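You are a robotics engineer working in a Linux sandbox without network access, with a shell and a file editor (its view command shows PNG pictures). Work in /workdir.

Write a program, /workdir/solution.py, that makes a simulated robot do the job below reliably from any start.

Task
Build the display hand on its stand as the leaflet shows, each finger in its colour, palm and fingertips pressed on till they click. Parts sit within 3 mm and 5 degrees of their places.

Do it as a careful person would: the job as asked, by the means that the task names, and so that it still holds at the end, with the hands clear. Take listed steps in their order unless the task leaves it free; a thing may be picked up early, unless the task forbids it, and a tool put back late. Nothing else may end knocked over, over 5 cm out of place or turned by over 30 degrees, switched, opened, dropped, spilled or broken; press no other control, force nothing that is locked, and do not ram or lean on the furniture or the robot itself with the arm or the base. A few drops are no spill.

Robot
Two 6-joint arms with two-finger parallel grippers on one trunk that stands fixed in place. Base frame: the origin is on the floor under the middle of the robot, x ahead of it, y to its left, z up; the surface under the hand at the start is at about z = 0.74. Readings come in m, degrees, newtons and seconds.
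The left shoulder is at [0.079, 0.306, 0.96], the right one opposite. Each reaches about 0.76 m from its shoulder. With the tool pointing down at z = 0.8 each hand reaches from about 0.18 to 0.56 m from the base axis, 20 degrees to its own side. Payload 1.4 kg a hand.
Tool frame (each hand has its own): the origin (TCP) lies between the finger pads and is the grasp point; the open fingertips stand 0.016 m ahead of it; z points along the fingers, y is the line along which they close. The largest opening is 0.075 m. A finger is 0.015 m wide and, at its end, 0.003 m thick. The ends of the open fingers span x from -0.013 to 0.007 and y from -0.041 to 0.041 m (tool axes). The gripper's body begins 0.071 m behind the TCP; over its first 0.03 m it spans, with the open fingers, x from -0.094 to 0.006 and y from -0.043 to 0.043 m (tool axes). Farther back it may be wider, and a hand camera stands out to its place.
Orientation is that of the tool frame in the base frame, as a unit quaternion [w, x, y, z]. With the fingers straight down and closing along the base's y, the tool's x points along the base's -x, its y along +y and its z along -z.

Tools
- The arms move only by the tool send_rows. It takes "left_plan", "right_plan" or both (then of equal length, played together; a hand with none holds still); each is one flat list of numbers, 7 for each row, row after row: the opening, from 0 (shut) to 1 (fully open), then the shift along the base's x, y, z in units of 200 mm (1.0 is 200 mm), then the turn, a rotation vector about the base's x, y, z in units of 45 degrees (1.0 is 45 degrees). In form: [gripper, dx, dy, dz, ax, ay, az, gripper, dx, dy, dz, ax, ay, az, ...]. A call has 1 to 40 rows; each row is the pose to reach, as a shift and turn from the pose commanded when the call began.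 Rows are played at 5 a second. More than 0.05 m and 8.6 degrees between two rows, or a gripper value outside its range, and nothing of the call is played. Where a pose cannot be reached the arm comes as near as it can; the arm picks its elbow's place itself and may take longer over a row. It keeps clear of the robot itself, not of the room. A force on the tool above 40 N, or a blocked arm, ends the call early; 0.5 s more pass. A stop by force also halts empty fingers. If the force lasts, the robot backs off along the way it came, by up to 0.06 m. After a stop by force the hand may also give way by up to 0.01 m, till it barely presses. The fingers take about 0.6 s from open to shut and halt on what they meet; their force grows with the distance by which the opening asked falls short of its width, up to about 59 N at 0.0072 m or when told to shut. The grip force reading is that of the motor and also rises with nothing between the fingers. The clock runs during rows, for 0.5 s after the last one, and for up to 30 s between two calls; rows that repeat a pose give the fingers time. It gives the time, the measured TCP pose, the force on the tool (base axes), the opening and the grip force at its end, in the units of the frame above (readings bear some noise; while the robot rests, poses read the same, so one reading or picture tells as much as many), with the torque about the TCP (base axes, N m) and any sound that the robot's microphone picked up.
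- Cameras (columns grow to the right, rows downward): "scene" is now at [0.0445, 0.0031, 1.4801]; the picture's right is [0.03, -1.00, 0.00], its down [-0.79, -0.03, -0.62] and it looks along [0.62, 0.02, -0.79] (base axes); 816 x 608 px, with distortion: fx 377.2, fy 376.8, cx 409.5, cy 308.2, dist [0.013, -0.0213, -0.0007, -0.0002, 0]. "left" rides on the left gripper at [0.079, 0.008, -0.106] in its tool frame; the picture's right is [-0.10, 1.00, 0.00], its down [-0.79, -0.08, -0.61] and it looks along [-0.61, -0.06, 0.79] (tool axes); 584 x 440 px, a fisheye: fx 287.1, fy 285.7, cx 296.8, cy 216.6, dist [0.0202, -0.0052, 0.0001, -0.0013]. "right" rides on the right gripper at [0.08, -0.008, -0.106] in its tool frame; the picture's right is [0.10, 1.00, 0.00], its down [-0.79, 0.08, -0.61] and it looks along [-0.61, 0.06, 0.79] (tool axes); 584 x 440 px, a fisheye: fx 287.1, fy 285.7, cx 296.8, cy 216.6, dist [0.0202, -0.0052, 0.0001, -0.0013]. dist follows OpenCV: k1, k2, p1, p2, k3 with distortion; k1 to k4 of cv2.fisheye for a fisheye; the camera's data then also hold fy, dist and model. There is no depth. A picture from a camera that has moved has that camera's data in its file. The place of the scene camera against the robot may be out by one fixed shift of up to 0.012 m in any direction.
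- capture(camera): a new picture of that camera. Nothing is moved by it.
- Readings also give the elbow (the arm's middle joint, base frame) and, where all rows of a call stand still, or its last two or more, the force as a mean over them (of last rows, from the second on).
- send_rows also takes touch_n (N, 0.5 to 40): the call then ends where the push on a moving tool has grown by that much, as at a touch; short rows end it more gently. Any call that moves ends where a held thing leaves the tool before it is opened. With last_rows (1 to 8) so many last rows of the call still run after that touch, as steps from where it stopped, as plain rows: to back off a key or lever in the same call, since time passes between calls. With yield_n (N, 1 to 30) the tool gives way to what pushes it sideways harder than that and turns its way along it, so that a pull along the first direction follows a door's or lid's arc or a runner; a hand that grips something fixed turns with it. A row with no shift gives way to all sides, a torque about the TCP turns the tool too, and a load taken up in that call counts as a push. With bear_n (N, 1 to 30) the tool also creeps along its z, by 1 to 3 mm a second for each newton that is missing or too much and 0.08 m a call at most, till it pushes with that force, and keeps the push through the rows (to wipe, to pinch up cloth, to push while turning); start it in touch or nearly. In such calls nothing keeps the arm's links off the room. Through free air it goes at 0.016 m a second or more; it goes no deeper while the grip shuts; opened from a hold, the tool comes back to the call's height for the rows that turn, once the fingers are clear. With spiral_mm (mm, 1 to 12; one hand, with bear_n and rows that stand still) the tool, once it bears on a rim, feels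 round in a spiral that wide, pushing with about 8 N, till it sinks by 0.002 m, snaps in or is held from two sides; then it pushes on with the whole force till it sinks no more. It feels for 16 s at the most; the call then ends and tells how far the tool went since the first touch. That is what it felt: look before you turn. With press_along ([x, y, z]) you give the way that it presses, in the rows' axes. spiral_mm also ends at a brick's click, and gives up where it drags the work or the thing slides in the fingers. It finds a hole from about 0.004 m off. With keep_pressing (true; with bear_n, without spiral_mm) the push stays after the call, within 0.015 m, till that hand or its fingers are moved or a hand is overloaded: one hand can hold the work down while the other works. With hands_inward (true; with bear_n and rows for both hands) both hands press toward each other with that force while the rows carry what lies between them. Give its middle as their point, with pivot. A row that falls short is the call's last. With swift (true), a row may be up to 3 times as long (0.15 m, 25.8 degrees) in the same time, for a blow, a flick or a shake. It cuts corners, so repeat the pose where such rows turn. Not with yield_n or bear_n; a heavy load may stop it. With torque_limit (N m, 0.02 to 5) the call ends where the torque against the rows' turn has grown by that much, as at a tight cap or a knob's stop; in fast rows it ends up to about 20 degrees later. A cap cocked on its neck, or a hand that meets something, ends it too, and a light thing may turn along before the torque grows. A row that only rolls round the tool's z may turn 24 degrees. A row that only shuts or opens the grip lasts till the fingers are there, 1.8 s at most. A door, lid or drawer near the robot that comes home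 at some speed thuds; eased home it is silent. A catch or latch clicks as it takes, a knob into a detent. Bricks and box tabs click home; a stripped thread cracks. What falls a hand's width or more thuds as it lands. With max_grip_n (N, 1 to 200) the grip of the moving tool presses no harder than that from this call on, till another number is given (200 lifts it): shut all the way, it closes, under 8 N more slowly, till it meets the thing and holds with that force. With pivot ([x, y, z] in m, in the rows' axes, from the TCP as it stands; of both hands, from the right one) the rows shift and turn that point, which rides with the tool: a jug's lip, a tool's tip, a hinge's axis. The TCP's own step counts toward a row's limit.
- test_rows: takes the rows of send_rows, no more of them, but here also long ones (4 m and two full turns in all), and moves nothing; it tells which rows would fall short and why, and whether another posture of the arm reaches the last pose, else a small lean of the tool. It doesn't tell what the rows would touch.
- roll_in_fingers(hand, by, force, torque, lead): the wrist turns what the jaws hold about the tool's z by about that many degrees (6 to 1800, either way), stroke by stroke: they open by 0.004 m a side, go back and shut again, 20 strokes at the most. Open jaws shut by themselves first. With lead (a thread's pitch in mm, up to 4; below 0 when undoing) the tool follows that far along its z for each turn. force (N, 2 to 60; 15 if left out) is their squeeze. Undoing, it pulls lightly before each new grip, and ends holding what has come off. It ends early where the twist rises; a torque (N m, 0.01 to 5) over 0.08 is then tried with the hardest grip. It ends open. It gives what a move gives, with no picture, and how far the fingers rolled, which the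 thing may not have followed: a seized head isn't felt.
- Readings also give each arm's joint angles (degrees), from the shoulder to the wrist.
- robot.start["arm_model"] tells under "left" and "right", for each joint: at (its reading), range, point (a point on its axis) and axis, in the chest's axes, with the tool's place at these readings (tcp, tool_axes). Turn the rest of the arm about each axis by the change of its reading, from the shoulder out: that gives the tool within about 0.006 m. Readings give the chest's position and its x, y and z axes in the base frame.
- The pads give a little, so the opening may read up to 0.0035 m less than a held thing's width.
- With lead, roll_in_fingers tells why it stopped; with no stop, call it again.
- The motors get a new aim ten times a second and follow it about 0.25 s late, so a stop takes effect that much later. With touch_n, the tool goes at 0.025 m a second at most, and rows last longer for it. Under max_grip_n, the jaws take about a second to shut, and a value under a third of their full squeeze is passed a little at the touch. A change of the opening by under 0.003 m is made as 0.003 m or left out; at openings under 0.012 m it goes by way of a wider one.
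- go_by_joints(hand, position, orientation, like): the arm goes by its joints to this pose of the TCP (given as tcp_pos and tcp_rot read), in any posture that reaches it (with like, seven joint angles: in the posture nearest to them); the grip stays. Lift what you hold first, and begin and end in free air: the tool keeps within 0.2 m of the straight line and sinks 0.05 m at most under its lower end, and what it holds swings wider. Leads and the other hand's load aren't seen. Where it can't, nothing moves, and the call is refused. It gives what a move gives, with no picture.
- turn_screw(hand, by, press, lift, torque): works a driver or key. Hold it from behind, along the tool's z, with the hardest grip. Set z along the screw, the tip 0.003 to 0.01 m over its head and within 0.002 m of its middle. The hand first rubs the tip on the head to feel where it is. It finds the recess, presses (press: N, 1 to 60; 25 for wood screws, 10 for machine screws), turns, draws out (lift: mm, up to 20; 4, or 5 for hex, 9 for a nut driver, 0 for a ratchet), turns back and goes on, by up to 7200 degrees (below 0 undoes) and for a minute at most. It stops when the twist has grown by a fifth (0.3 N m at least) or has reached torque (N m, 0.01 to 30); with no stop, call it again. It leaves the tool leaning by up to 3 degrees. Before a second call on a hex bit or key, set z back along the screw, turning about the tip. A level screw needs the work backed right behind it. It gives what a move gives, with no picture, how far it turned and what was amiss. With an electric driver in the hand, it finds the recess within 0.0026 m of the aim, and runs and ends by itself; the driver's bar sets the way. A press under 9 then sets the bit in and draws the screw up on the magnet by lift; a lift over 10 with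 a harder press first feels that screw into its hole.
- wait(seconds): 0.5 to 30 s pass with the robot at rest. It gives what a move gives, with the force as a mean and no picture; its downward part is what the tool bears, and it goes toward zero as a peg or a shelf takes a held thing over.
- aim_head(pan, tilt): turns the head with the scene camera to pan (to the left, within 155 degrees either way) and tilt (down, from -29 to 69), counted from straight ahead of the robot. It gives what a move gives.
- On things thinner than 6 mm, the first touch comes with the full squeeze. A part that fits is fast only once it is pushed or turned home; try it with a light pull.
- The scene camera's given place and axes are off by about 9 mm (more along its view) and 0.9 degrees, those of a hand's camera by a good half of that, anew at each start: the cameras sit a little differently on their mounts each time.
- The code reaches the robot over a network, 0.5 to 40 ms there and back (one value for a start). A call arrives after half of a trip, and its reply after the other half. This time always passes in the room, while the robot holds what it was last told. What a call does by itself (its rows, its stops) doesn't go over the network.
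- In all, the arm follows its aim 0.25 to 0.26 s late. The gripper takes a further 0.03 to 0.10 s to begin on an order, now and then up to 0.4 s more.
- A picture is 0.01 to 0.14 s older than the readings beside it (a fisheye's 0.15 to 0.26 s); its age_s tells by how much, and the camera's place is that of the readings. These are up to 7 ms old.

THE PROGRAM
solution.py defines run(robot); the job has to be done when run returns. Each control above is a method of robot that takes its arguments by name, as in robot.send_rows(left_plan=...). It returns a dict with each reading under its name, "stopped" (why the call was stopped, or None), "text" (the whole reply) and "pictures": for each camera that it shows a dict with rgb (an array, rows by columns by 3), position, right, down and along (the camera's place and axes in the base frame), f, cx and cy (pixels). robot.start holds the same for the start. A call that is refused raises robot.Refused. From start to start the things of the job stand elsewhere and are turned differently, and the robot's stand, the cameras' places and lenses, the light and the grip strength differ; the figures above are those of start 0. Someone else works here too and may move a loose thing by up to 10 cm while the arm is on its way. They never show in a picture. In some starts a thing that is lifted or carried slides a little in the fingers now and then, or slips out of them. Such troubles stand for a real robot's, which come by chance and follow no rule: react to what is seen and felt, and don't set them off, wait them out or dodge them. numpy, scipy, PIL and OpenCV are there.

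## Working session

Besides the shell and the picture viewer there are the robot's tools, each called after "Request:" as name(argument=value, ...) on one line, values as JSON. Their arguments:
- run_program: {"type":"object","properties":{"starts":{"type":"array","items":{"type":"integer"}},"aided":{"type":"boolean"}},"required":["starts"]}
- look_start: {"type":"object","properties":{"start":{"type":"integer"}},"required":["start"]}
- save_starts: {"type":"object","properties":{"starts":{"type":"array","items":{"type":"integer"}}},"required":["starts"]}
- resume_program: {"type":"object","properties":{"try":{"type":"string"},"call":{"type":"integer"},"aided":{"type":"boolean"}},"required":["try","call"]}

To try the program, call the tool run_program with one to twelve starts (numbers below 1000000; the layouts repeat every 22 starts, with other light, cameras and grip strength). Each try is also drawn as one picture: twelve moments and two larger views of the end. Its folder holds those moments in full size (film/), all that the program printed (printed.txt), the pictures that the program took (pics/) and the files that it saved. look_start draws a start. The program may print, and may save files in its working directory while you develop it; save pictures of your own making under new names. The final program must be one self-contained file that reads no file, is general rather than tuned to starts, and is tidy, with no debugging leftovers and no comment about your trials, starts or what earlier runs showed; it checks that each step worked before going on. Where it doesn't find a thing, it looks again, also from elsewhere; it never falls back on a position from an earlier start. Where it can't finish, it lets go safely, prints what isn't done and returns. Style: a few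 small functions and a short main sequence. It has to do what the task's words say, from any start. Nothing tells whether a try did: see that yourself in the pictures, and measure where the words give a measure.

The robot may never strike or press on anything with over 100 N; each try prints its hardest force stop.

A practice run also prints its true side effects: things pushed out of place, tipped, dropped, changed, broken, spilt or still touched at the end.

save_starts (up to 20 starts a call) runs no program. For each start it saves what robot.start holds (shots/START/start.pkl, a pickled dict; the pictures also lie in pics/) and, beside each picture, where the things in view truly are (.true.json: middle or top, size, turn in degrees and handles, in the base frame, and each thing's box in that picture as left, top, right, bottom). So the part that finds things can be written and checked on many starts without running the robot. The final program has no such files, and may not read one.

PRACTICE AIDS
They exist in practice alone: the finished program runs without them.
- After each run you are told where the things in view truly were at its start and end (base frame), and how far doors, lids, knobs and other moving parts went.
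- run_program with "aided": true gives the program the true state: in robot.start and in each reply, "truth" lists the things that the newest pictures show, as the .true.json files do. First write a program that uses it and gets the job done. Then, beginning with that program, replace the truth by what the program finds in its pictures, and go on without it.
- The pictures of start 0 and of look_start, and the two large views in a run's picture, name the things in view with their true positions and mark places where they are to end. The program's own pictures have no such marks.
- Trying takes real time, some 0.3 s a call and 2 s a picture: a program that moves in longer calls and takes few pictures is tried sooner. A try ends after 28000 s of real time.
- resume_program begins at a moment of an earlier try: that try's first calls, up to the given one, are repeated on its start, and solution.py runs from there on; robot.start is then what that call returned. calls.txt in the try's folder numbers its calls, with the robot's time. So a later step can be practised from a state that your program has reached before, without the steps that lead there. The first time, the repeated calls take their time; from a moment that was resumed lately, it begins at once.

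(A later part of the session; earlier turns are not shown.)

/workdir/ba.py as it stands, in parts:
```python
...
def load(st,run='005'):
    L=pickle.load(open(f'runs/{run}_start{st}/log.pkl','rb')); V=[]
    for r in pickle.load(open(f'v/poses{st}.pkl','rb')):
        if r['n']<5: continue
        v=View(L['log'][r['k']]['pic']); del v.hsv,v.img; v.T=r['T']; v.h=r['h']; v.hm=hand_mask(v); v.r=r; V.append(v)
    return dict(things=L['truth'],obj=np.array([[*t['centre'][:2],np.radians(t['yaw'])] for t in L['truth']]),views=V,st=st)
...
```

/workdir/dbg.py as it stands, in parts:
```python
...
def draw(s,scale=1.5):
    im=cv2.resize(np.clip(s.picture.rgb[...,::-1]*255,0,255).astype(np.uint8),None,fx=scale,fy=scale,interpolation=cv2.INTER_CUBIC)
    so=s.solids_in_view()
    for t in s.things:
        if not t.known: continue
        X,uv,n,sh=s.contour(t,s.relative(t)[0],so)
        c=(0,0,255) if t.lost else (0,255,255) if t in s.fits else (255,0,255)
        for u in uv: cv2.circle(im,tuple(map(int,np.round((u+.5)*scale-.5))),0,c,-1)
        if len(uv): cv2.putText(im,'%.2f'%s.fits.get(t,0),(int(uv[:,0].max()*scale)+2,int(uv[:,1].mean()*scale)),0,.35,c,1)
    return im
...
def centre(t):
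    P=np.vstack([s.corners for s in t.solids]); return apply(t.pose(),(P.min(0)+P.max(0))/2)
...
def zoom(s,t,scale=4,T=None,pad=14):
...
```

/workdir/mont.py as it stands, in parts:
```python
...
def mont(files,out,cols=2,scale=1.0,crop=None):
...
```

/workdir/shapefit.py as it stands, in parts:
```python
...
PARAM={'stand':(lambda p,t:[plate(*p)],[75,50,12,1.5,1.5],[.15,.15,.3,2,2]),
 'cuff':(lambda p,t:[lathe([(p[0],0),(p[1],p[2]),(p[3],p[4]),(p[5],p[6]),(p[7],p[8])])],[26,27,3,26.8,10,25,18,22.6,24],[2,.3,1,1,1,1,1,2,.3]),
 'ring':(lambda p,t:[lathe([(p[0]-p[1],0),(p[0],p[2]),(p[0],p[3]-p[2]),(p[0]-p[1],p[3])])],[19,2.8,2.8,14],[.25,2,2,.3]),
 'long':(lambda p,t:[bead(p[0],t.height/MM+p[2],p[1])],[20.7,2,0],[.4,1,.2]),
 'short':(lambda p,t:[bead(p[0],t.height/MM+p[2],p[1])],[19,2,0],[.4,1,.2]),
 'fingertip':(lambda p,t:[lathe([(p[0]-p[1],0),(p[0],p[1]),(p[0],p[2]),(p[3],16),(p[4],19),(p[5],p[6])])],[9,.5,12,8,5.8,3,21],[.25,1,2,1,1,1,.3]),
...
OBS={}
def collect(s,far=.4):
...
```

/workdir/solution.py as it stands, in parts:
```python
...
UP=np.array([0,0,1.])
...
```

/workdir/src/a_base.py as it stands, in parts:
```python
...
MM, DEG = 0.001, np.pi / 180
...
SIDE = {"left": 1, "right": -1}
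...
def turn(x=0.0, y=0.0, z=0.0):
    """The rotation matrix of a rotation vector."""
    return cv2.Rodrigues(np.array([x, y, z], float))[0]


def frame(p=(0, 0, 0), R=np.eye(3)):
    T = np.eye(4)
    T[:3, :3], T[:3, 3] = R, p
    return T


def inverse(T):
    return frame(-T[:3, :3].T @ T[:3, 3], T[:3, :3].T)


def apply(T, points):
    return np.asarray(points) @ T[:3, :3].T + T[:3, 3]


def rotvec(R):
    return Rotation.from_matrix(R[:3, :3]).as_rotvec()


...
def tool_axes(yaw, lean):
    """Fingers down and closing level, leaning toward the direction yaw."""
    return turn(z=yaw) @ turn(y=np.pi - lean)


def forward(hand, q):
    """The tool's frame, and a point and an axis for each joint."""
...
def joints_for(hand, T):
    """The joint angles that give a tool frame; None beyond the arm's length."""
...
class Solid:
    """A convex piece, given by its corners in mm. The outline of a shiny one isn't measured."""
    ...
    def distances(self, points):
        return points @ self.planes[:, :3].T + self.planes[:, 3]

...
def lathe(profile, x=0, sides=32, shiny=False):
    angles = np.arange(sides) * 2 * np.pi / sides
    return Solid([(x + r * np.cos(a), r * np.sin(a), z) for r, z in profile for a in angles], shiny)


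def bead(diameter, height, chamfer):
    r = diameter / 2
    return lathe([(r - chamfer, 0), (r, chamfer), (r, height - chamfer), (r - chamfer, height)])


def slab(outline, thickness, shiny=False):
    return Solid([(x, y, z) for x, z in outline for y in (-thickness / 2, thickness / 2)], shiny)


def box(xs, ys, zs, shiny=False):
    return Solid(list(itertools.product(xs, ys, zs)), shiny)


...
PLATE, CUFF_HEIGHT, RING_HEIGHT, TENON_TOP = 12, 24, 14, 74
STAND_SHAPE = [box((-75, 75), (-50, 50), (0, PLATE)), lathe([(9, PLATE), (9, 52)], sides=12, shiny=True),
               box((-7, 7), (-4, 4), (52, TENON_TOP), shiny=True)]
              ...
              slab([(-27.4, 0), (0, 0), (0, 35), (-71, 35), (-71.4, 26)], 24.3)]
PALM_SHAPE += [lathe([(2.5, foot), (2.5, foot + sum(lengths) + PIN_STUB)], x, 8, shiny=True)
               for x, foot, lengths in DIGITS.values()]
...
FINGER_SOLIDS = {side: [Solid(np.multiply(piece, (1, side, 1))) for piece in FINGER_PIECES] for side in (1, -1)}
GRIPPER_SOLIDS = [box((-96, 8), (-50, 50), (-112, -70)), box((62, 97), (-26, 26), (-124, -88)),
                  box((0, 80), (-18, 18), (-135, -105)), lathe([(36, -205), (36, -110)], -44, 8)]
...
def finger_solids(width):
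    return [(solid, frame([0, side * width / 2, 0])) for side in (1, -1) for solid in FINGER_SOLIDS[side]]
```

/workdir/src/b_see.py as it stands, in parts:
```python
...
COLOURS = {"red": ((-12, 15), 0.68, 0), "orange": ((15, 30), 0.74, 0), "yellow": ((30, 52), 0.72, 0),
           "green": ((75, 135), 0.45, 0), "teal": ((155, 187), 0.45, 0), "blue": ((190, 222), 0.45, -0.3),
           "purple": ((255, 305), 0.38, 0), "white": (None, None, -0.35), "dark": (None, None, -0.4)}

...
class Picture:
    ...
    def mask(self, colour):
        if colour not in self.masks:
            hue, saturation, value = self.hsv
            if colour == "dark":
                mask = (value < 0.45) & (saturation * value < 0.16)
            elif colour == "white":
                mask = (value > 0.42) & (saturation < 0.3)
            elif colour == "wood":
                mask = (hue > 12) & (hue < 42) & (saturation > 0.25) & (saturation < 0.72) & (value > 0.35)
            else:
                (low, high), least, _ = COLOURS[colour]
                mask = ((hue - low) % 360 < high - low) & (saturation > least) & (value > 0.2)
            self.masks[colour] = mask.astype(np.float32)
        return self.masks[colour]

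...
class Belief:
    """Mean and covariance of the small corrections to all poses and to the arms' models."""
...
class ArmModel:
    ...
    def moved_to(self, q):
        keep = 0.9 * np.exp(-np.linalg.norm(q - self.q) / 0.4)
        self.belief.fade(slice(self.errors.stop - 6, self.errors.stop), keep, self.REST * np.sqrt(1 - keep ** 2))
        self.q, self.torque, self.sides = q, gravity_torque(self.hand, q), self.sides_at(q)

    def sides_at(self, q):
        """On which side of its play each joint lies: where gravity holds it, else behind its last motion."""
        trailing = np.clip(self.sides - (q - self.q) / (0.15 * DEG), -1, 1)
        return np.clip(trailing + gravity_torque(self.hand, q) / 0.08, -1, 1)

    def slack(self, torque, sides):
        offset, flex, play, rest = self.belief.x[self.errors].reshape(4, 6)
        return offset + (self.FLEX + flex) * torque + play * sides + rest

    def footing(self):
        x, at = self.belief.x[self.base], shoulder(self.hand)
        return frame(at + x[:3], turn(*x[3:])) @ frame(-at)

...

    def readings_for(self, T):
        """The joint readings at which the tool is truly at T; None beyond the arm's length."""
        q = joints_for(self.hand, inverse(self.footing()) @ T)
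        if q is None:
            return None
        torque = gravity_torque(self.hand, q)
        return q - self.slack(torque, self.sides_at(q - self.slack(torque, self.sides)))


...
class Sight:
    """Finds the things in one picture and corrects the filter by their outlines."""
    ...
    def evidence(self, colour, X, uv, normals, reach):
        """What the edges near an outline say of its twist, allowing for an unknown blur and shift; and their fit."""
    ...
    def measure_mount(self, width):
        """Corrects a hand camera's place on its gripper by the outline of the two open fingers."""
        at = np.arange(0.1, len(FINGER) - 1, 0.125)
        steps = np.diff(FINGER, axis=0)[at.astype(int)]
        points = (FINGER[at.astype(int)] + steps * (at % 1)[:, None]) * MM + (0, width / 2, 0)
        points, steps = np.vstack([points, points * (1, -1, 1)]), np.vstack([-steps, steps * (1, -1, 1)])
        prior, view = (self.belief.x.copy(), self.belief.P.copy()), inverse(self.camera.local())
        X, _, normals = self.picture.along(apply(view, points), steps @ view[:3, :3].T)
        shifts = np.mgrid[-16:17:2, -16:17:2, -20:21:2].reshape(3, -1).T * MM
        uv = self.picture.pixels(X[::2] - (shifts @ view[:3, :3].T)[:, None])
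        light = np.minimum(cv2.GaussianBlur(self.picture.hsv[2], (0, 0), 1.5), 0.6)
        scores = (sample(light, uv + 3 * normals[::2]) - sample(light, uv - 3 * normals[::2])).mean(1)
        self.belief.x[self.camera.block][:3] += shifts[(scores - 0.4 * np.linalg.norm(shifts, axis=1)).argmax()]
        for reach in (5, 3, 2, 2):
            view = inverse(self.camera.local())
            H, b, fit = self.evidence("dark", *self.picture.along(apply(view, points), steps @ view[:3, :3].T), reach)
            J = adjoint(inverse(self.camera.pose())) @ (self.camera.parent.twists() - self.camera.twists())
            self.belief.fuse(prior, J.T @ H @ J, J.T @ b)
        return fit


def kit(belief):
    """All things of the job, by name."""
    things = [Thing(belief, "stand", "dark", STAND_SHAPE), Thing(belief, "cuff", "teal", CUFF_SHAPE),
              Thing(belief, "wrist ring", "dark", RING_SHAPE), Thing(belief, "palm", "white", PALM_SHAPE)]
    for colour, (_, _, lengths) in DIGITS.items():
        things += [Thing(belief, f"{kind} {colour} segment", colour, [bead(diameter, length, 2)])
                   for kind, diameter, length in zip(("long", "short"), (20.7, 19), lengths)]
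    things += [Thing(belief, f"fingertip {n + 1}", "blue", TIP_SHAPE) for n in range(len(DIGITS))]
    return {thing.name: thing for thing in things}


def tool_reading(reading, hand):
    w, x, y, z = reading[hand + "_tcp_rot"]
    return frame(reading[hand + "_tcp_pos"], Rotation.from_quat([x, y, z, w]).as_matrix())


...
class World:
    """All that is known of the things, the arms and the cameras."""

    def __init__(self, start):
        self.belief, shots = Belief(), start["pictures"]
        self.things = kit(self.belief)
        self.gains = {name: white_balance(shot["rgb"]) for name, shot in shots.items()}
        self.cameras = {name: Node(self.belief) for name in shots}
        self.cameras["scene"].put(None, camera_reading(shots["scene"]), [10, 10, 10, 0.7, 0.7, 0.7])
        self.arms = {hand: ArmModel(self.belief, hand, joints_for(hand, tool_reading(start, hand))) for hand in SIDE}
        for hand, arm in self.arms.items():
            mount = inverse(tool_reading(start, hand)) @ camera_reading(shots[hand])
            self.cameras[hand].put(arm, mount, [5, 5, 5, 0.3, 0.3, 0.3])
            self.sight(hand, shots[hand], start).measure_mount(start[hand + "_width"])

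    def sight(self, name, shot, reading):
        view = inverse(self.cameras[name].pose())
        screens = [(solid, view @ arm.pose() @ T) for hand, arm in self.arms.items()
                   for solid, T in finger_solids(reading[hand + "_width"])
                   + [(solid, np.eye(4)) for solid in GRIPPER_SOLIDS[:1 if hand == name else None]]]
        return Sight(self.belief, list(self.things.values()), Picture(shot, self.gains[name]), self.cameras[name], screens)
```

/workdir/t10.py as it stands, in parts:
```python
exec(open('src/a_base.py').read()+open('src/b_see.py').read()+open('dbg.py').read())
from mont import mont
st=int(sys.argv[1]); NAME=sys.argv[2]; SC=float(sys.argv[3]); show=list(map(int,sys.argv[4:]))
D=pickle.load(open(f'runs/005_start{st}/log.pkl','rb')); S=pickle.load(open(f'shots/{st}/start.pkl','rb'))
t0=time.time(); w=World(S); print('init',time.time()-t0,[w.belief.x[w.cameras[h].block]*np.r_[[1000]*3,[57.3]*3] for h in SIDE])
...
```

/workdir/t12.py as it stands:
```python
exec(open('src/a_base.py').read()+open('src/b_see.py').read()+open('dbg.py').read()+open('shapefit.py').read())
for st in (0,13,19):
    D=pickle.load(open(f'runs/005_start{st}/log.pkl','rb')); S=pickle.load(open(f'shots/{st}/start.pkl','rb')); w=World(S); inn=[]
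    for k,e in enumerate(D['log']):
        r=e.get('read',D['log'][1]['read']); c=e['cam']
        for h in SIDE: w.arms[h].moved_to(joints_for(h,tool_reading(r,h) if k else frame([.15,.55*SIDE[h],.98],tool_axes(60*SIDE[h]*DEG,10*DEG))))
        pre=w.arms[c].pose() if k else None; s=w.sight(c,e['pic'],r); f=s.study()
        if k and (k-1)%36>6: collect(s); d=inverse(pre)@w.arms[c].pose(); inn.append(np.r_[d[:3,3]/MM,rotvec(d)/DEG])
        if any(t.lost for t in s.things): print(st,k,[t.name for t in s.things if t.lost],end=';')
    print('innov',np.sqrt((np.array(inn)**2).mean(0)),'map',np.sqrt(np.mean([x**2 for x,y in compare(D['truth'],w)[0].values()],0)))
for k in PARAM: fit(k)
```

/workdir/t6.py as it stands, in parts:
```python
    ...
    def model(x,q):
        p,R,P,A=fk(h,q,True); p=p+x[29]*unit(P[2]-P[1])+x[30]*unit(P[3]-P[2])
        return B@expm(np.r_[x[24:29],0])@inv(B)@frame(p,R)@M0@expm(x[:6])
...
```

```bash
cd /workdir; python3 - <<'E'
s=open('src/a_base.py').read()
a=s.index("STAND_SHAPE ="); b=s.index("PALM_SHAPE +=")
s=s[:a]+'''PLATE_CORNERS = [(sx * (75 - i), sy * (50 - j), z) for sx in (1, -1) for sy in (1, -1)
                 for z, i, j in ((0, 2, 2), (2, 2, 0), (2, 0, 2), (10.5, 1.5, 0), (10.5, 0, 1.5), (PLATE, 1.5, 1.5))]
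STAND_SHAPE = [Solid(PLATE_CORNERS), lathe([(9, PLATE), (9, 52)], sides=12, shiny=True),
               box((-7.5, 7.5), (-4, 4), (52, TENON_TOP), shiny=True)]
CUFF_SHAPE = [lathe([(26.8, 0), (27.05, 2.4), (27.05, 10.5), (25, 17.8), (22.9, 23.3), (21, CUFF_HEIGHT)])]
RING_SHAPE = [bead(38.05, RING_HEIGHT, 2.9)]
TIP_SHAPE = [lathe([(8.45, 0), (8.87, 0.45), (8.87, 12.3), (8, 16), (6.05, 19), (3.05, 21)])]
PALM_SHAPE = [slab([(-27.2, 0), (27.3, 0), (47.4, 26.7), (47.4, 69), (-46, 69), (-46, 26.7)], 24.3),
              slab([(-27.2, 0), (0, 0), (0, 34.9), (-71, 34.9), (-71, 25.7)], 24.3)]
'''+s[b:]
open('src/a_base.py','w').write(s)
s=open('src/b_see.py').read()
s=s.replace('0.45, 0), "blue"','0.45, -0.2), "blue"').replace('0.45, -0.3)','0.45, -0.22)').replace('(None, None, -0.35)','(None, None, -0.1)').replace('(None, None, -0.4)','(None, None, -0.15)').replace("(20.7, 19)","(20.8, 19.05)")
s=s.replace('''H, b, fit = self.evidence("dark", *self''','''H, b, fit = self.evidence("dark", *self''')
open('src/b_see.py','w').write(s)
s=open('t12.py').read()
s=s.replace("print(st,k,[t.name for t in s.things if t.lost],end=';')","""
            for t in s.things:
                if t.lost and t in s.expected: print(st,k,t.name,end=';'); ims.append(cv2.resize(zoom(s,t,4,pad=20),(240,240)))""").replace("for st in","ims=[]\nfor st in",1).replace("for k in PARAM","from mont import mont\nif ims: mont(ims[:12],'v/a.png',6)\nfor k in PARAM")
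open('t12.py','w').write(s)
E
OMP_NUM_THREADS=1 python3 t12.py
```

```text
0 43 fingertip 3;0 59 short purple segment;0 66 short yellow segment;0 72 long purple segment;innov [0.69 0.53 0.45 0.14 0.15 0.12] map [0.32 0.36 0.3 ]
13 60 short purple segment;13 71 palm;13 71 long purple segment;innov [0.49 0.48 0.4  0.08 0.09 0.09] map [0.32 0.37 0.34]
19 15 fingertip 2;19 67 fingertip 3;innov [0.4  0.44 0.24 0.08 0.09 0.09] map [0.42 0.49 0.33]
stand 66 res 0.11 [75.01, 49.99, 12.3, 1.67, 2.22] +- [0.05 0.05 0.09 0.09 0.06] {'dark': -0.1}
cuff 69 res 0.11 [26.89, 27.11, 2.14, 27.07, 10.3, 25.06, 17.51, 22.85, 23.26] +- [0.05 0.04 0.19 0.05 0.18 0.07 0.19 0.07 0.09] {'teal': -0.23}
ring 48 res 0.11 [19.05, 2.89, 3.02, 14.03] +- [0.07 0.1  0.07 0.11] {'dark': -0.15}
long 218 res 0.10 [20.85, 2.02, -0.05] +- [0.05 0.04 0.05] {'green': -0.07, 'orange': -0.03, 'purple': -0.1, 'red': -0.08, 'yellow': -0.02}
short 160 res 0.10 [19.13, 2.04, -0.05] +- [0.06 0.04 0.06] {'green': -0.05, 'purple': -0.04, 'red': -0.01, 'yellow': 0.07}
fingertip 181 res 0.10 [8.81, 0.63, 12.24, 8.01, 6.14, 3.08, 20.94] +- [0.03 0.05 0.19 0.04 0.05 0.11 0.07] {'blue': -0.18}
palm 14 res 0.17 [-26.97, 27.47, 47.39, 26.77, 69.1, -45.96, 34.8, -71.06, 25.84, 24.46, 0.36] +- [0.23 0.21 0.17 0.25 0.18 0.19 0.21 0.2  0.09 0.11 0.16] {'white': -0.12}
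```

View /workdir/v/a.png

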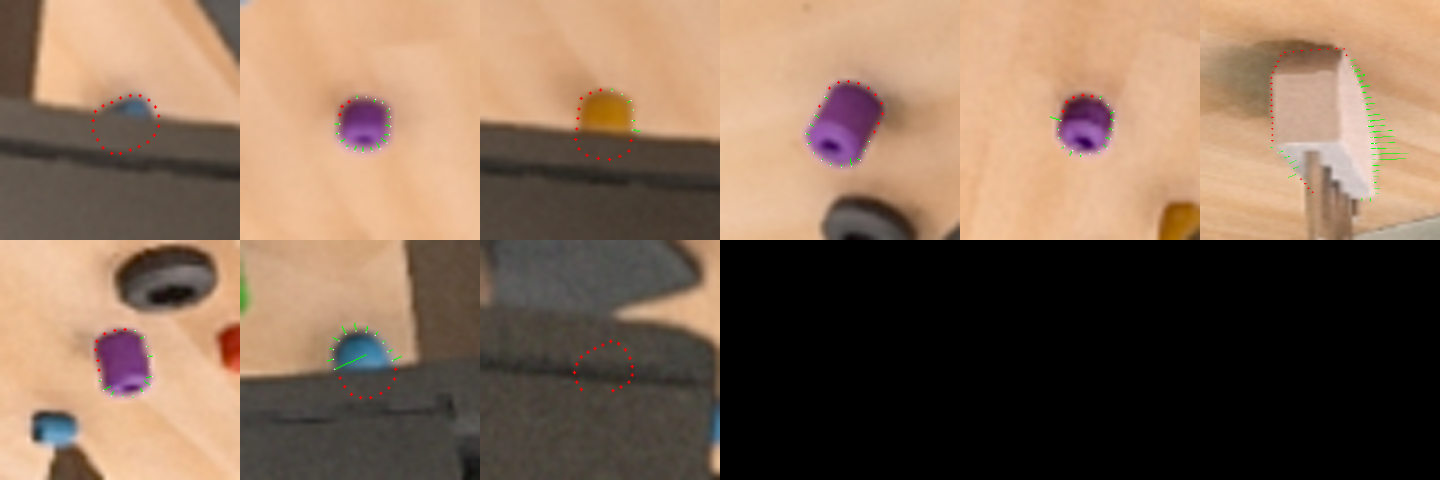

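```bash
cd /workdir; python3 - <<'E'
s=open('src/b_see.py').read()
s=s.replace("mask = (value > 0.42) & (saturation < 0.3)","mask = (value > 0.42) * np.clip((0.42 - saturation) / 0.14, 0, 1)").replace("(255, 305)","(255, 335)")
open('src/b_see.py','w').write(s)
s=open('src/a_base.py').read()
s=s.replace("box((-96, 8), (-50, 50), (-112, -70))","box((-96, 8), (-52, 52), (-112, -55))")
open('src/a_base.py','w').write(s)
E
OMP_NUM_THREADS=1 python3 t12.py | head -3
cat > t13.py <<'E'
exec(open('src/a_base.py').read()+open('src/b_see.py').read()+open('dbg.py').read())
for st in (0,13,19):
    D=pickle.load(open(f'runs/005_start{st}/log.pkl','rb'))['log'][1:]
    for h in SIDE:
        L=[e for e in D if e['cam']==h]; R=[];G=[];S=[];T=[];small=[]
        for a,e in zip(L,L[1:]):
            (p0,R0),(p1,R1)=a['cmd'],e['cmd']; qc=joints_for(h,frame(p1,R1)); qr=joints_for(h,tool_reading(e['read'],h))
            f=.93; qm=joints_for(h,frame(p0+(p1-p0)*f,turn(*(rotvec(R1@R0.T)*f))@R0)); v=(qc-qm)/DEG
            if np.linalg.norm(p1-p0)<.02: small.append(np.r_[(qc-joints_for(h,tool_reading(a['read'],h)))/DEG,(qc-qr)/DEG]); continue
            _,P,A=forward(h,qr); W=np.r_[e['read'][h+'_mean force'],e['read'][h+'_ft_torque']]; tool=tool_reading(e['read'],h)[:3,3]
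            T.append(np.hstack([np.cross(A,tool-P),A])@W); G.append((qc-qr)/DEG); S.append(v)
        G,S,T=map(np.array,(G,S,T)); out=[]
        for j in range(6):
            ok=abs(S[:,j])>.4; A=np.c_[np.sign(S[ok,j]),np.ones(ok.sum())]; x=np.linalg.lstsq(A,G[ok,j],rcond=None)[0]
            out.append('%.2f%+.2f(%.2f) K%.0f'%(*x,np.std(G[ok,j]-A@x),-np.polyfit(G[:,j]*DEG,T[:,j],1)[0]))
        print(st,h[0],' | '.join(out))
print(np.array(small))
E
python3 t13.py
```

```text
innov [0.69 0.53 0.46 0.14 0.15 0.12] map [0.28 0.35 0.3 ]
innov [0.49 0.48 0.4  0.08 0.09 0.09] map [0.31 0.36 0.34]
innov [0.4  0.44 0.25 0.08 0.09 0.09] map [0.92 0.5  0.33]Traceback (most recent call last):
  File "/workdir/t13.py", line 10, in <module>
    _,P,A=forward(h,qr); W=np.r_[e['read'][h+'_mean force'],e['read'][h+'_ft_torque']]; tool=tool_reading(e['read'],h)[:3,3]
                                 ~~~~~~~~~^^^^^^^^^^^^^^^^^
KeyError: 'left_mean force'
```

```bash
cd /workdir; sed -i "s/_mean force/_wrist_force/" t13.py; python3 t13.py
```

```text
0 l 1.56-46.98(13.44) K-0 | 1.70+18.59(16.88) K1 | 1.21-7.34(18.47) K-1 | 1.28-16.45(15.78) K-0 | 3.74-5.82(12.61) K0 | 3.96-22.98(20.62) K-0
0 r 0.44-0.25(1.43) K2 | 0.28-2.24(3.26) K-0 | -0.31+1.83(3.75) K-1 | -0.19-0.26(2.21) K3 | 0.84+0.31(1.60) K-1 | 0.97-2.08(3.47) K0
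13 l 0.12+0.02(0.09) K36 | 0.40-0.02(0.16) K-23 | 0.38+0.07(0.28) K63 | 0.25-0.11(0.28) K-10 | 0.23+0.03(0.10) K-4 | 0.31-0.08(0.17) K3
13 r 0.18+0.03(0.13) K35 | 0.41+0.06(0.17) K-25 | 0.40-0.06(0.30) K65 | 0.26-0.07(0.30) K-14 | 0.29+0.01(0.17) K-7 | 0.15+0.05(0.10) K16
19 l 0.19-0.00(0.13) K15 | 0.39-0.10(0.22) K-24 | 0.26+0.15(0.35) K54 | 0.23-0.11(0.24) K-21 | 0.27+0.02(0.11) K3 | 0.25+0.01(0.21) K6
19 r 0.17+0.05(0.18) K10 | 0.37-0.06(0.25) K-35 | 0.32+0.08(0.38) K46 | 0.32-0.08(0.29) K-28 | 0.29+0.11(0.17) K-2 | 0.30+0.02(0.22) K3
[[ 0.41  0.67 -2.69  2.28 -0.05 -0.29  0.27  0.3   0.06 -0.11 -0.   -0.02]
 [ 0.74  1.32 -2.06  1.25  0.12  0.66  0.15  0.31 -0.3   0.51  0.14  0.08]
 [ 0.11 -1.11  0.88  0.41  0.22 -0.26  0.31 -0.57  0.29  0.1   0.42 -0.05]
 [-0.05 -0.28  2.41 -1.93  0.2  -0.19  0.02 -0.28  0.7  -0.69  0.17 -0.01]
 [ 0.88  1.05 -1.13  0.44  0.75  1.23  0.31  0.29 -0.65  0.5   0.45  0.25]
 [ 1.33 -0.56  0.58 -0.02  0.74  1.37  0.35 -0.29  0.16  0.01  0.41  0.44]
 [ 0.18  0.35 -1.18  0.57  0.55  0.06  0.25  0.24 -0.06 -0.17  0.5   0.06]
 [-1.04 -0.95  1.3  -0.2   0.05 -0.72 -0.26 -0.9   0.97 -0.33 -0.08 -0.32]
 [ 0.66 -0.53  1.14 -0.55  0.3   0.18  0.26 -0.47  0.46 -0.54  0.35  0.2 ]]
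```

```bash
cd /workdir; cat > src/c_move.py <<'E'


# ---------------------------------------------------------------- clearance

def stacked_planes(solids):
    most = max(len(solid.planes) for solid in solids)
    return np.array([np.resize(solid.planes, (most, 4)) for solid in solids], np.float32)


TOOL_PLANES = stacked_planes(FINGER_SOLIDS[1] + GRIPPER_SOLIDS)
TOOL_CORNERS = np.vstack([solid.corners for solid in GRIPPER_SOLIDS + FINGER_SOLIDS[1] + FINGER_SOLIDS[-1]])


def clearance(T, width, cloud, margin=0.0):
    """How near a tool at T comes to a cloud of points, up to 30 mm; all but the fingers count margin nearer."""
    local = (cloud - T[:3, 3]) @ T[:3, :3]
    local[:, 1] = abs(local[:, 1])
    local = local[(local[:, 1] < 0.09) & (abs(local[:, 0]) < 0.13) & (local[:, 2] < 0.046)].astype(np.float32)
    if not len(local):
        return 0.03
    planes, fingers = TOOL_PLANES.copy(), len(FINGER_PIECES)
    planes[:fingers, :, 3] -= planes[:fingers, :, 1] * width / 2
    planes[fingers:, :, 3] -= margin
    return min((planes[..., :3] @ local.T + planes[..., 3:]).max(1).min(), 0.03)


def height_over_table(T):
    return (TOOL_CORNERS @ T[2, :3]).min() + T[2, 3] - TABLE


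def link_clearance(points, cloud):
    """How near the wrist and forearm come to a cloud of points."""
    middles = np.array([points[4], points[3], 0.7 * points[3] + 0.3 * points[2]])
    high = cloud[cloud[:, 2] > middles[:, 2].min() - 0.08]
    return np.linalg.norm(high[:, None] - middles, axis=2).min(initial=0.08) - 0.05


def raised(T, height):
    return frame(height * UP) @ T


# ---------------------------------------------------------------- moving

class Stuck(Exception):
    """The job can't go on."""


class Arm:
    """Moves one arm through joint angles, allowing for its joints' friction and give."""
    LAG = np.radians([0.17, 0.39, 0.35, 0.26, 0.27, 0.27])

    def __init__(self, robot, world, hand):
        self.robot, self.world, self.hand, self.model = robot, world, hand, world.arms[hand]
        self.aim, self.opening, self.load = self.model.q, OPEN, None
        self.parking = np.radians([75 * SIDE[hand], -5, 100, 65, 0, 0])

    def read(self, name):
        return self.world.reading[f"{self.hand}_{name}"]

    def pose(self):
        return self.model.pose()

    def reach(self, T, spare=3 * DEG):
        """The joint readings for a true tool pose, or None if it lies too near the arm's limits."""
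        q = self.model.readings_for(T, exact=False)
        return q if q is not None and (q > LOWEST + spare).all() and (q < HIGHEST - spare).all() and q[2] > 25 * DEG else None

    def send(self, aims, rest=2, **options):
        """Plays joint aims as rows; true if all were played."""
        start, rows = forward(self.hand, self.aim)[0], []
        for q in list(aims) + [aims[-1]] * rest:
            T = forward(self.hand, q)[0]
            rows += [self.opening / OPEN, *(T - start)[:3, 3] / 0.2, *rotvec(T @ inverse(start)) / (45 * DEG)]
        reply = self.robot.send_rows(**{self.hand + "_plan": [float(v) for v in rows]}, **options)
        self.world.take(reply)
        whole = not reply["stopped"] and "short" not in reply["text"] and "out of reach" not in reply["text"]
        self.aim = aims[-1] if whole else self.model.q
        return whole

    def follow(self, path, step=0.035, **options):
        """Goes through free air along joint readings and ends at rest on the last."""
        motion = path[-1] - ([self.model.q] + list(path))[-2]
        gap = self.aim - self.model.q
        last = path[-1] + np.where(abs(motion) > 0.02 * DEG, self.LAG * np.sign(motion), gap)
        aims = [self.aim]
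        for q in list(path[:-1]) + [last]:
            aims += list(np.linspace(aims[-1], q, self.steps(aims[-1], q, step) + 1)[1:])
        for first in range(1, len(aims), 20):
            if not self.send(aims[first:first + 20], 2 * (first + 20 >= len(aims)), **options):
                return False
        self.model.came_from(path[-1] - motion)
        self.aim = self.model.q + np.clip(self.aim - self.model.q, -1.3 * self.LAG, 1.3 * self.LAG)
        return True

    def steps(self, a, b, step):
        poses = [forward(self.hand, q)[0] for q in np.linspace(a, b, 5)]
        shares = [max(np.linalg.norm((B - A)[:3, 3]) / step, np.linalg.norm(rotvec(B @ inverse(A))) / (7 * DEG))
                  for A, B in zip(poses, poses[1:])]
        return max(1, int(np.ceil(4 * max(shares))))

    def line(self, T, step=0.015, **options):
        """Goes straight to a true tool pose."""
        start = self.pose()
        shift, spin = (T - start)[:3, 3], rotvec(T @ inverse(start))
        shares = np.linspace(0, 1, int(np.linalg.norm(shift) / step) + 2)[1:]
        path = [self.model.readings_for(frame(start[:3, 3] + s * shift, turn(*s * spin) @ start[:3, :3])) for s in shares]
        path = [np.clip(q, LOWEST, HIGHEST) for q in itertools.takewhile(lambda q: q is not None, path)]
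        return bool(path) and self.follow(path, 1.5 * step, **options) and len(path) == len(shares)

    def settle(self, T, point=(0, 0, 0), within=0.5 * MM):
        """Goes straight to a tool pose and corrects till a point of the tool is where it should be."""
        for _ in range(4):
            if np.linalg.norm(apply(self.pose(), point) - apply(T, point)) < within:
                break
            self.line(T)

    def grip(self, opening, **options):
        self.opening = float(np.clip(opening, 0, OPEN))
        self.send([self.aim], 2, **options)

    def room(self, q, cloud):
        """The clearance of the arm and its load at some joint readings."""
        T, points, _ = forward(self.hand, q + self.model.slack(0, 0))
        T, points = self.model.footing() @ T, apply(self.model.footing(), points)
        room = min(clearance(T, max(self.opening, self.read("width")), cloud), height_over_table(T), link_clearance(points, cloud))
        if self.load:
            held = T @ self.load.local()
            near = apply(inverse(held), cloud)
            near = near[np.linalg.norm(near, axis=1) < self.load.height + 0.1]
            room = min([room, apply(held, self.load.skin)[:, 2].min() - TABLE]
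                       + [solid.distances(near).max(1).min(initial=1) for solid in self.load.solids[:2]])
        return room

    def travel(self, goal):
        """Goes to joint readings by the shortest of some ways that lead clear over everything."""
        start, cloud = self.model.q, self.world.cloud(self.load)
        lifts = np.radians([(0, -a, b, -c, 0, 0) for a, b, c in
                            ((0, 0, 0), (10, 0, 0), (20, 0, 0), (20, 20, 0), (20, 0, 20), (35, 10, 0), (35, 35, 0), (50, 30, 10))])
        wanted = min(0.02, self.room(start, cloud) - 1 * MM, self.room(goal, cloud) - 1 * MM)
        best = -np.inf, None
        for out, back in sorted(itertools.product(lifts, lifts), key=lambda pair: abs(np.array(pair)).sum()):
            path = [start] + [np.clip(q, LOWEST + 2 * DEG, HIGHEST - 2 * DEG) for q in (start + out, goal + back)] + [goal]
            room = np.inf
            for q in (q for a, b in zip(path, path[1:]) for q in np.linspace(a, b, int(abs(b - a).max() / (2 * DEG)) + 1)[1:]):
                room = min(room, self.room(q, cloud))
                if room <= best[0]:
                    break
            best = max(best, (room, path), key=lambda way: way[0])
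            if room >= wanted:
                break
        path = [q for a, q in zip(best[1], best[1][1:]) if abs(q - a).max() > 1e-6]
        return not path or self.follow(path, 0.03 if self.load else 0.045)

    def park(self):
        if abs(self.model.q - self.parking).max() > 3 * DEG:
            self.travel(self.parking)
E
python3 - <<'E'
s=open('src/b_see.py').read()
s=s.replace('''    def readings_for(self, T):
        """The joint readings at which the tool is truly at T; None beyond the arm's length."""
        q = joints_for(self.hand, inverse(self.footing()) @ T)
        if q is None:
            return None
''','''    def readings_for(self, T, exact=True):
        """The joint readings at which the tool is truly at T; None beyond the arm's length."""
        q = joints_for(self.hand, inverse(self.footing()) @ T)
        if q is None or not exact:
            return None if q is None else q - self.slack(0, 0)
''')
s=s.replace('''    def sides_at(self, q):''','''    def came_from(self, q):
        """Notes the way by which the joints made the last stretch to their readings."""
        now, self.q = self.q, q
        self.q, self.sides = now, self.sides_at(now)

    def sides_at(self, q):''')
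s=s.replace('''    def __init__(self, start):
        self.belief, shots = Belief(), start["pictures"]
''','''    def __init__(self, robot):
        self.robot, self.belief = robot, Belief()
        self.reading = start = robot.start
        shots = start["pictures"]
''')
s=s.replace('''            self.sight(hand, shots[hand], start).measure_mount(start[hand + "_width"])

    def sight(self, name, shot, reading):''','''            self.sight(hand, shots[hand]).measure_mount(start[hand + "_width"])

    def take(self, reading):
        self.reading = reading
        for hand, arm in self.arms.items():
            q = joints_for(hand, tool_reading(reading, hand))
            if q is not None and abs(q - arm.q).max() > 0.05 * DEG:
                arm.moved_to(q)

    def cloud(self, without=None):
        """Points all over the things that the arms have to keep clear of."""
        return np.vstack([np.zeros((0, 3))] + [apply(t.pose(), t.skin) for t in self.things.values() if t.known and t is not without])

    def look(self, name, fallen=False):
        return self.sight(name, self.robot.capture(camera=name)["pictures"][name]).study(fallen)

    def sight(self, name, shot):''').replace('finger_solids(reading[hand','finger_solids(self.reading[hand')
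open('src/b_see.py','w').write(s)
E
cat > dev.py <<'E'

# ---- development harness
import pickle,time,sys,traceback,os
def P(*a):
    with open('out.txt','a') as f: print(*a,file=f)
class Tap:
    def __init__(s,robot): s.r=robot; s.start=robot.start; s.Refused=robot.Refused; s.log=[('start',None,robot.start)]; s.n=0; s.truth=robot.start.get('truth'); s.real=0
    def __getattr__(s,name):
        def f(**kw):
            t=time.time(); r=getattr(s.r,name)(**kw); s.real+=time.time()-t; s.n+=1
            if 'truth' in r and r['truth']: s.truth=r['truth']
            s.log.append((name,kw,{k:({c:{a:b for a,b in p.items() if a!='rgb'} for c,p in v.items()} if k=='pictures' else v) for k,v in r.items()}))
            extra=[l for l in r['text'].split('\n') if l and not l.startswith(('t:','left_','right_','chest','head')) and 'joints allow' not in l]
            if name!='capture' and (extra or r['stopped']): P('  !',s.n,r['stopped'],extra)
            return r
        return f
LOOKS=[0]; VERB=[1]; TAP=[None]; SAVE=[True]
_study=Sight.study
def study(s,*a,**k):
    arm=s.camera.parent; pre=arm.pose() if arm else None; held=[t for t in s.things if arm and t.parent is arm]; h0=[t.local() for t in held]
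    f=_study(s,*a,**k); LOOKS[0]+=1; s.LAST=f; globals()['LAST']=s
    if SAVE[0]: os.makedirs('see',exist_ok=True); cv2.imwrite(f'see/{LOOKS[0]:03d}.jpg',draw(s),[1,85])
    if OBSERVE: collect(s,.3)
    if VERB[0]:
        d=inverse(pre)@arm.pose() if arm else np.eye(4); lost=[t.name for t in s.things if t.lost or not t.known]
        P(f'  look {LOOKS[0]} call {TAP[0].n}',arm.hand[0] if arm else 's',len(f),'min %.2f'%min(f.values(),default=0),'d %.1f %.2f'%(np.linalg.norm(d[:3,3])/MM,np.linalg.norm(rotvec(d))/DEG),
          *[f"held {f.get(t,0):.2f} d{(t.local()-T)[:3,3]/MM} {rotvec(t.local()@inverse(T))/DEG}" for t,T in zip(held,h0)],*(['lost',lost] if lost else []))
    return f
Sight.study=study; OBSERVE=False
def true_of(w,t):
    tr=TAP[0].truth
    if not tr: return None
    c=centre(t); kind={'stand':'hand stand'}.get(t.name,t.name.split()[-1] if 'tip' not in t.name else 'fingertip')
    o=[x for x in tr if kind in x['name']]
    if not o: return None
    return min(o,key=lambda x:np.linalg.norm(np.array(x['centre'])-c))
def tell(w,*ts):
    for t in ts:
        x=true_of(w,t)
        if x: P('   true',t.name,np.array(x['centre'])*1000,'yaw',x['yaw'],'tilt',x['tilt'],'z',np.array(x['foot_top_z'])*1000,'| est-true',(centre(t)-x['centre'])*1000,'tilt %.1f'%(np.arccos(np.clip(t.pose()[2,2],-1,1))/DEG))
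_run=globals().get('EXPERIMENT') or run
def run(robot):
    tap=TAP[0]=Tap(robot); t0=time.time()
    try: _run(tap)
    except Exception: P(traceback.format_exc()); print(traceback.format_exc()[-600:])
    P('real %.0f in calls %.0f calls %d looks %d'%(time.time()-t0,tap.real,tap.n,LOOKS[0])); pickle.dump(tap.log,open('log.pkl','wb'))
    if OBSERVE: pickle.dump({k:[(vars(o[0]),o[1].name,*o[2:]) for o in v] for k,v in OBS.items()},open('obs.pkl','wb'))
E
cat > mk.sh <<'E'
#!/bin/bash
# mk.sh [experiment.py]: builds the development solution.py
cd /workdir; cat src/*.py dbg.py shapefit.py $1 dev.py > solution.py; python3 -m py_compile solution.py
E
chmod +x mk.sh
cat > e1.py <<'E'
def EXPERIMENT(robot):
    w=World(robot); A={h:Arm(robot,w,h) for h in SIDE}
    for a in A.values(): a.follow([a.model.q+np.radians([0,-10,0,0,0,0]),a.parking],.045)
    w.look('scene'); a=A['right']
    for p,yaw,lean in (((.28,-.3,.93),0,0),((.3,-.12,.96),70,0),((.4,-.2,.98),-30,20),((.4,-.3,.95),40,-10)):
        a.travel(a.reach(frame(p,tool_axes(yaw*DEG,lean*DEG)))); w.look('right')
    rng=np.random.default_rng(0)
    for p,lean in (((.52,-.15,.97),35),((.36,-.3,.85),0)):
        T=frame(p,tool_axes(20*DEG,lean*DEG)); a.travel(a.reach(T))
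        for k in range(8):
            T=frame(rng.normal(0,.002,3)*(1 if k%2 else .5)+([0,0,-.008] if k%4==2 else [0,0,.008] if k%4==0 else 0))@T; out=[]
            for i in range(3):
                q0=a.model.q; g=a.model.readings_for(T); a.line(T); out.append((a.pose()-T)[:3,3]/MM)
                if i==0: o=((g-q0)/DEG,(a.model.q-g)/DEG)
            P(*out,*o)
        q=a.model.q; w.take(robot.wait(seconds=2)); P('creep',(a.model.q-q)/DEG)
    # camera against the table
    a.grip(0); T=frame((.5,-.5,.83),tool_axes(-25*DEG,65*DEG)); a.travel(a.reach(T)); 
    for k in range(16):
        T=raised(T,-.004); a.line(T); P('z %.1f'%((a.pose()[2,3]-TABLE)/MM),'want %.1f'%((T[2,3]-TABLE)/MM),'cam z %.1f'%((w.cameras['right'].pose()[2,3]-TABLE)/MM),'model %.1f'%(height_over_table(a.pose())/MM),a.read('wrist_force'))
        if a.pose()[2,3]-T[2,3]>.003: break
    P(w.cameras['right'].local()[:3,3]); w.look('scene'); a.line(raised(T,.05))
E
./mk.sh e1.py
```

```text
(no output)
```

Request:
run_program(starts=[0], aided=true)

```text
start 0: the program ran to its end; ended at 20 s after 9 calls; force stops 0; side effects: none; picture: runs/008_start0/film.png
truly, at the start (base frame, m): hand stand middle [0.476, -0.042, 0.777], turned -95.0 degrees; cuff middle [0.325, 0.005, 0.752], turned -53.0 degrees; wrist ring middle [0.423, -0.303, 0.747], turned 41.0 degrees; long finger segment middle [0.346, -0.074, 0.757], turned 131.0 degrees; long finger segment middle [0.562, -0.266, 0.755], turned -97.0 degrees; short finger segment middle [0.488, -0.18, 0.749], turned 12.0 degrees; long finger segment middle [0.416, -0.158, 0.758], turned -103.0 degrees; short finger segment middle [0.46, 0.37, 0.751], turned -42.0 degrees; long finger segment middle [0.369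, 0.114, 0.756], turned -92.0 degrees; short finger segment middle [0.421, -0.418, 0.749], turned 13.0 degrees; long finger segment middle [0.366, -0.266, 0.752], turned -19.0 degrees; short finger segment middle [0.427, 0.234, 0.747], turned -82.0 degrees; palm middle [0.629, -0.149, 0.809], turned -69.0 degrees; fingertip middle [0.36, 0.375, 0.749], turned -177.0 degrees; fingertip middle [0.506, 0.138, 0.749], turned -61.0 degrees; fingertip middle [0.442, 0.131, 0.749], turned 160.0 degrees
truly, at the end (base frame, m): hand stand middle [0.476, -0.042, 0.777], turned -95.0 degrees; cuff middle [0.325, 0.005, 0.752], turned -53.0 degrees; wrist ring middle [0.423, -0.303, 0.747], turned 41.0 degrees; long finger segment middle [0.346, -0.074, 0.757], turned 131.0 degrees; long finger segment middle [0.562, -0.266, 0.755], turned -97.0 degrees; short finger segment middle [0.488, -0.18, 0.749], turned 12.0 degrees; long finger segment middle [0.416, -0.158, 0.758], turned -103.0 degrees; short finger segment middle [0.46, 0.37, 0.751], turned -42.0 degrees; long finger segment middle [0.369, 0.114, 0.756], turned -92.0 degrees; short finger segment middle [0.421, -0.418, 0.749], turned 13.0 degrees; long finger segment middle [0.366, -0.266, 0.752], turned -19.0 degrees; short finger segment middle [0.427, 0.234, 0.747], turned -82.0 degrees; palm middle [0.629, -0.149, 0.809], turned -69.0 degrees; fingertip middle [0.36, 0.375, 0.749], turned -177.0 degrees; fingertip middle [0.506, 0.138, 0.749], turned -61.0 degrees; fingertip middle [0.442, 0.131, 0.749], turned 160.0 degrees
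EXPERIMENT
    a.travel(a.reach(frame(p,tool_axes(yaw*DEG,lean*DEG)))); w.look('right')
    ~~~~~~~~^^^^^^^^^^^^^^^^^^^^^^^^^^^^^^^^^^^^^^^^^^^^^^^
  File "solution.py", line 845, in travel
    wanted = min(0.02, self.room(start, cloud) - 1 * MM, self.room(goal, cloud) - 1 * MM)
                                                         ~~~~~~~~~^^^^^^^^^^^^^
  File "solution.py", line 829, in room
    T, points, _ = forward(self.hand, q + self.model.slack(0, 0))
                                      ~~^~~~~~~~~~~~~~~~~~~~~~~~
TypeError: unsupported operand type(s) for +: 'NoneType' and 'float'
```

```bash
cd /workdir; cat $(ls -d runs/* | tail -1)/out.txt
```

```text
  look 1 call 3 s 18 min 0.83 d 0.0 0.00
  look 2 call 5 r 10 min 0.85 d 4.8 3.80
  look 3 call 7 r 10 min 0.85 d 5.8 0.85
  look 4 call 9 r 10 min 0.87 d 3.8 0.37
Traceback (most recent call last):
  File "solution.py", line 1021, in run
    try: _run(tap)
         ~~~~^^^^^
  File "solution.py", line 961, in EXPERIMENT
    a.travel(a.reach(frame(p,tool_axes(yaw*DEG,lean*DEG)))); w.look('right')
    ~~~~~~~~^^^^^^^^^^^^^^^^^^^^^^^^^^^^^^^^^^^^^^^^^^^^^^^
  File "solution.py", line 845, in travel
    wanted = min(0.02, self.room(start, cloud) - 1 * MM, self.room(goal, cloud) - 1 * MM)
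                                                         ~~~~~~~~~^^^^^^^^^^^^^
  File "solution.py", line 829, in room
    T, points, _ = forward(self.hand, q + self.model.slack(0, 0))
                                      ~~^~~~~~~~~~~~~~~~~~~~~~~~
TypeError: unsupported operand type(s) for +: 'NoneType' and 'float'

real 12 in calls 10 calls 9 looks 4
```

```bash
cd /workdir; sed -i 's/((.4,-.3,.95),40,-10)/((.3,-.3,.9),40,-10)/' e1.py; ./mk.sh e1.py; wc -l src/*
```

```text
  193 src/a_base.py
  513 src/b_see.py
  156 src/c_move.py
  862 total
```

Request:
run_program(starts=[0], aided=true)

```text
start 0: the program ran to its end; ended at 109 s after 81 calls; force stops 0; side effects: none; picture: runs/009_start0/film.png
truly, at the start (base frame, m): hand stand middle [0.476, -0.042, 0.777], turned -95.0 degrees; cuff middle [0.325, 0.005, 0.752], turned -53.0 degrees; wrist ring middle [0.423, -0.303, 0.747], turned 41.0 degrees; long finger segment middle [0.346, -0.074, 0.757], turned 131.0 degrees; long finger segment middle [0.562, -0.266, 0.755], turned -97.0 degrees; short finger segment middle [0.488, -0.18, 0.749], turned 12.0 degrees; long finger segment middle [0.416, -0.158, 0.758], turned -103.0 degrees; short finger segment middle [0.46, 0.37, 0.751], turned -42.0 degrees; long finger segment middle [0.369, 0.114, 0.756], turned -92.0 degrees; short finger segment middle [0.421, -0.418, 0.749], turned 13.0 degrees; long finger segment middle [0.366, -0.266, 0.752], turned -19.0 degrees; short finger segment middle [0.427, 0.234, 0.747], turned -82.0 degrees; palm middle [0.629, -0.149, 0.809], turned -69.0 degrees; fingertip middle [0.36, 0.375, 0.749], turned -177.0 degrees; fingertip middle [0.506, 0.138, 0.749], turned -61.0 degrees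; fingertip middle [0.442, 0.131, 0.749], turned 160.0 degrees
truly, at the end (base frame, m): hand stand middle [0.476, -0.042, 0.777], turned -95.0 degrees; cuff middle [0.325, 0.005, 0.752], turned -53.0 degrees; wrist ring middle [0.423, -0.303, 0.747], turned 41.0 degrees; long finger segment middle [0.346, -0.074, 0.757], turned 131.0 degrees; long finger segment middle [0.562, -0.266, 0.755], turned -97.0 degrees; short finger segment middle [0.488, -0.18, 0.749], turned 12.0 degrees; long finger segment middle [0.416, -0.158, 0.758], turned -103.0 degrees; short finger segment middle [0.46, 0.37, 0.751], turned -42.0 degrees; long finger segment middle [0.369, 0.114, 0.756], turned -92.0 degrees; short finger segment middle [0.421, -0.418, 0.749], turned 13.0 degrees; long finger segment middle [0.366, -0.266, 0.752], turned -19.0 degrees; short finger segment middle [0.427, 0.234, 0.747], turned -82.0 degrees; palm middle [0.629, -0.149, 0.809], turned -69.0 degrees; fingertip middle [0.36, 0.375, 0.749], turned -177.0 degrees; fingertip middle [0.506, 0.138, 0.749], turned -61.0 degrees; fingertip middle [0.442, 0.131, 0.749], turned 160.0 degrees
```

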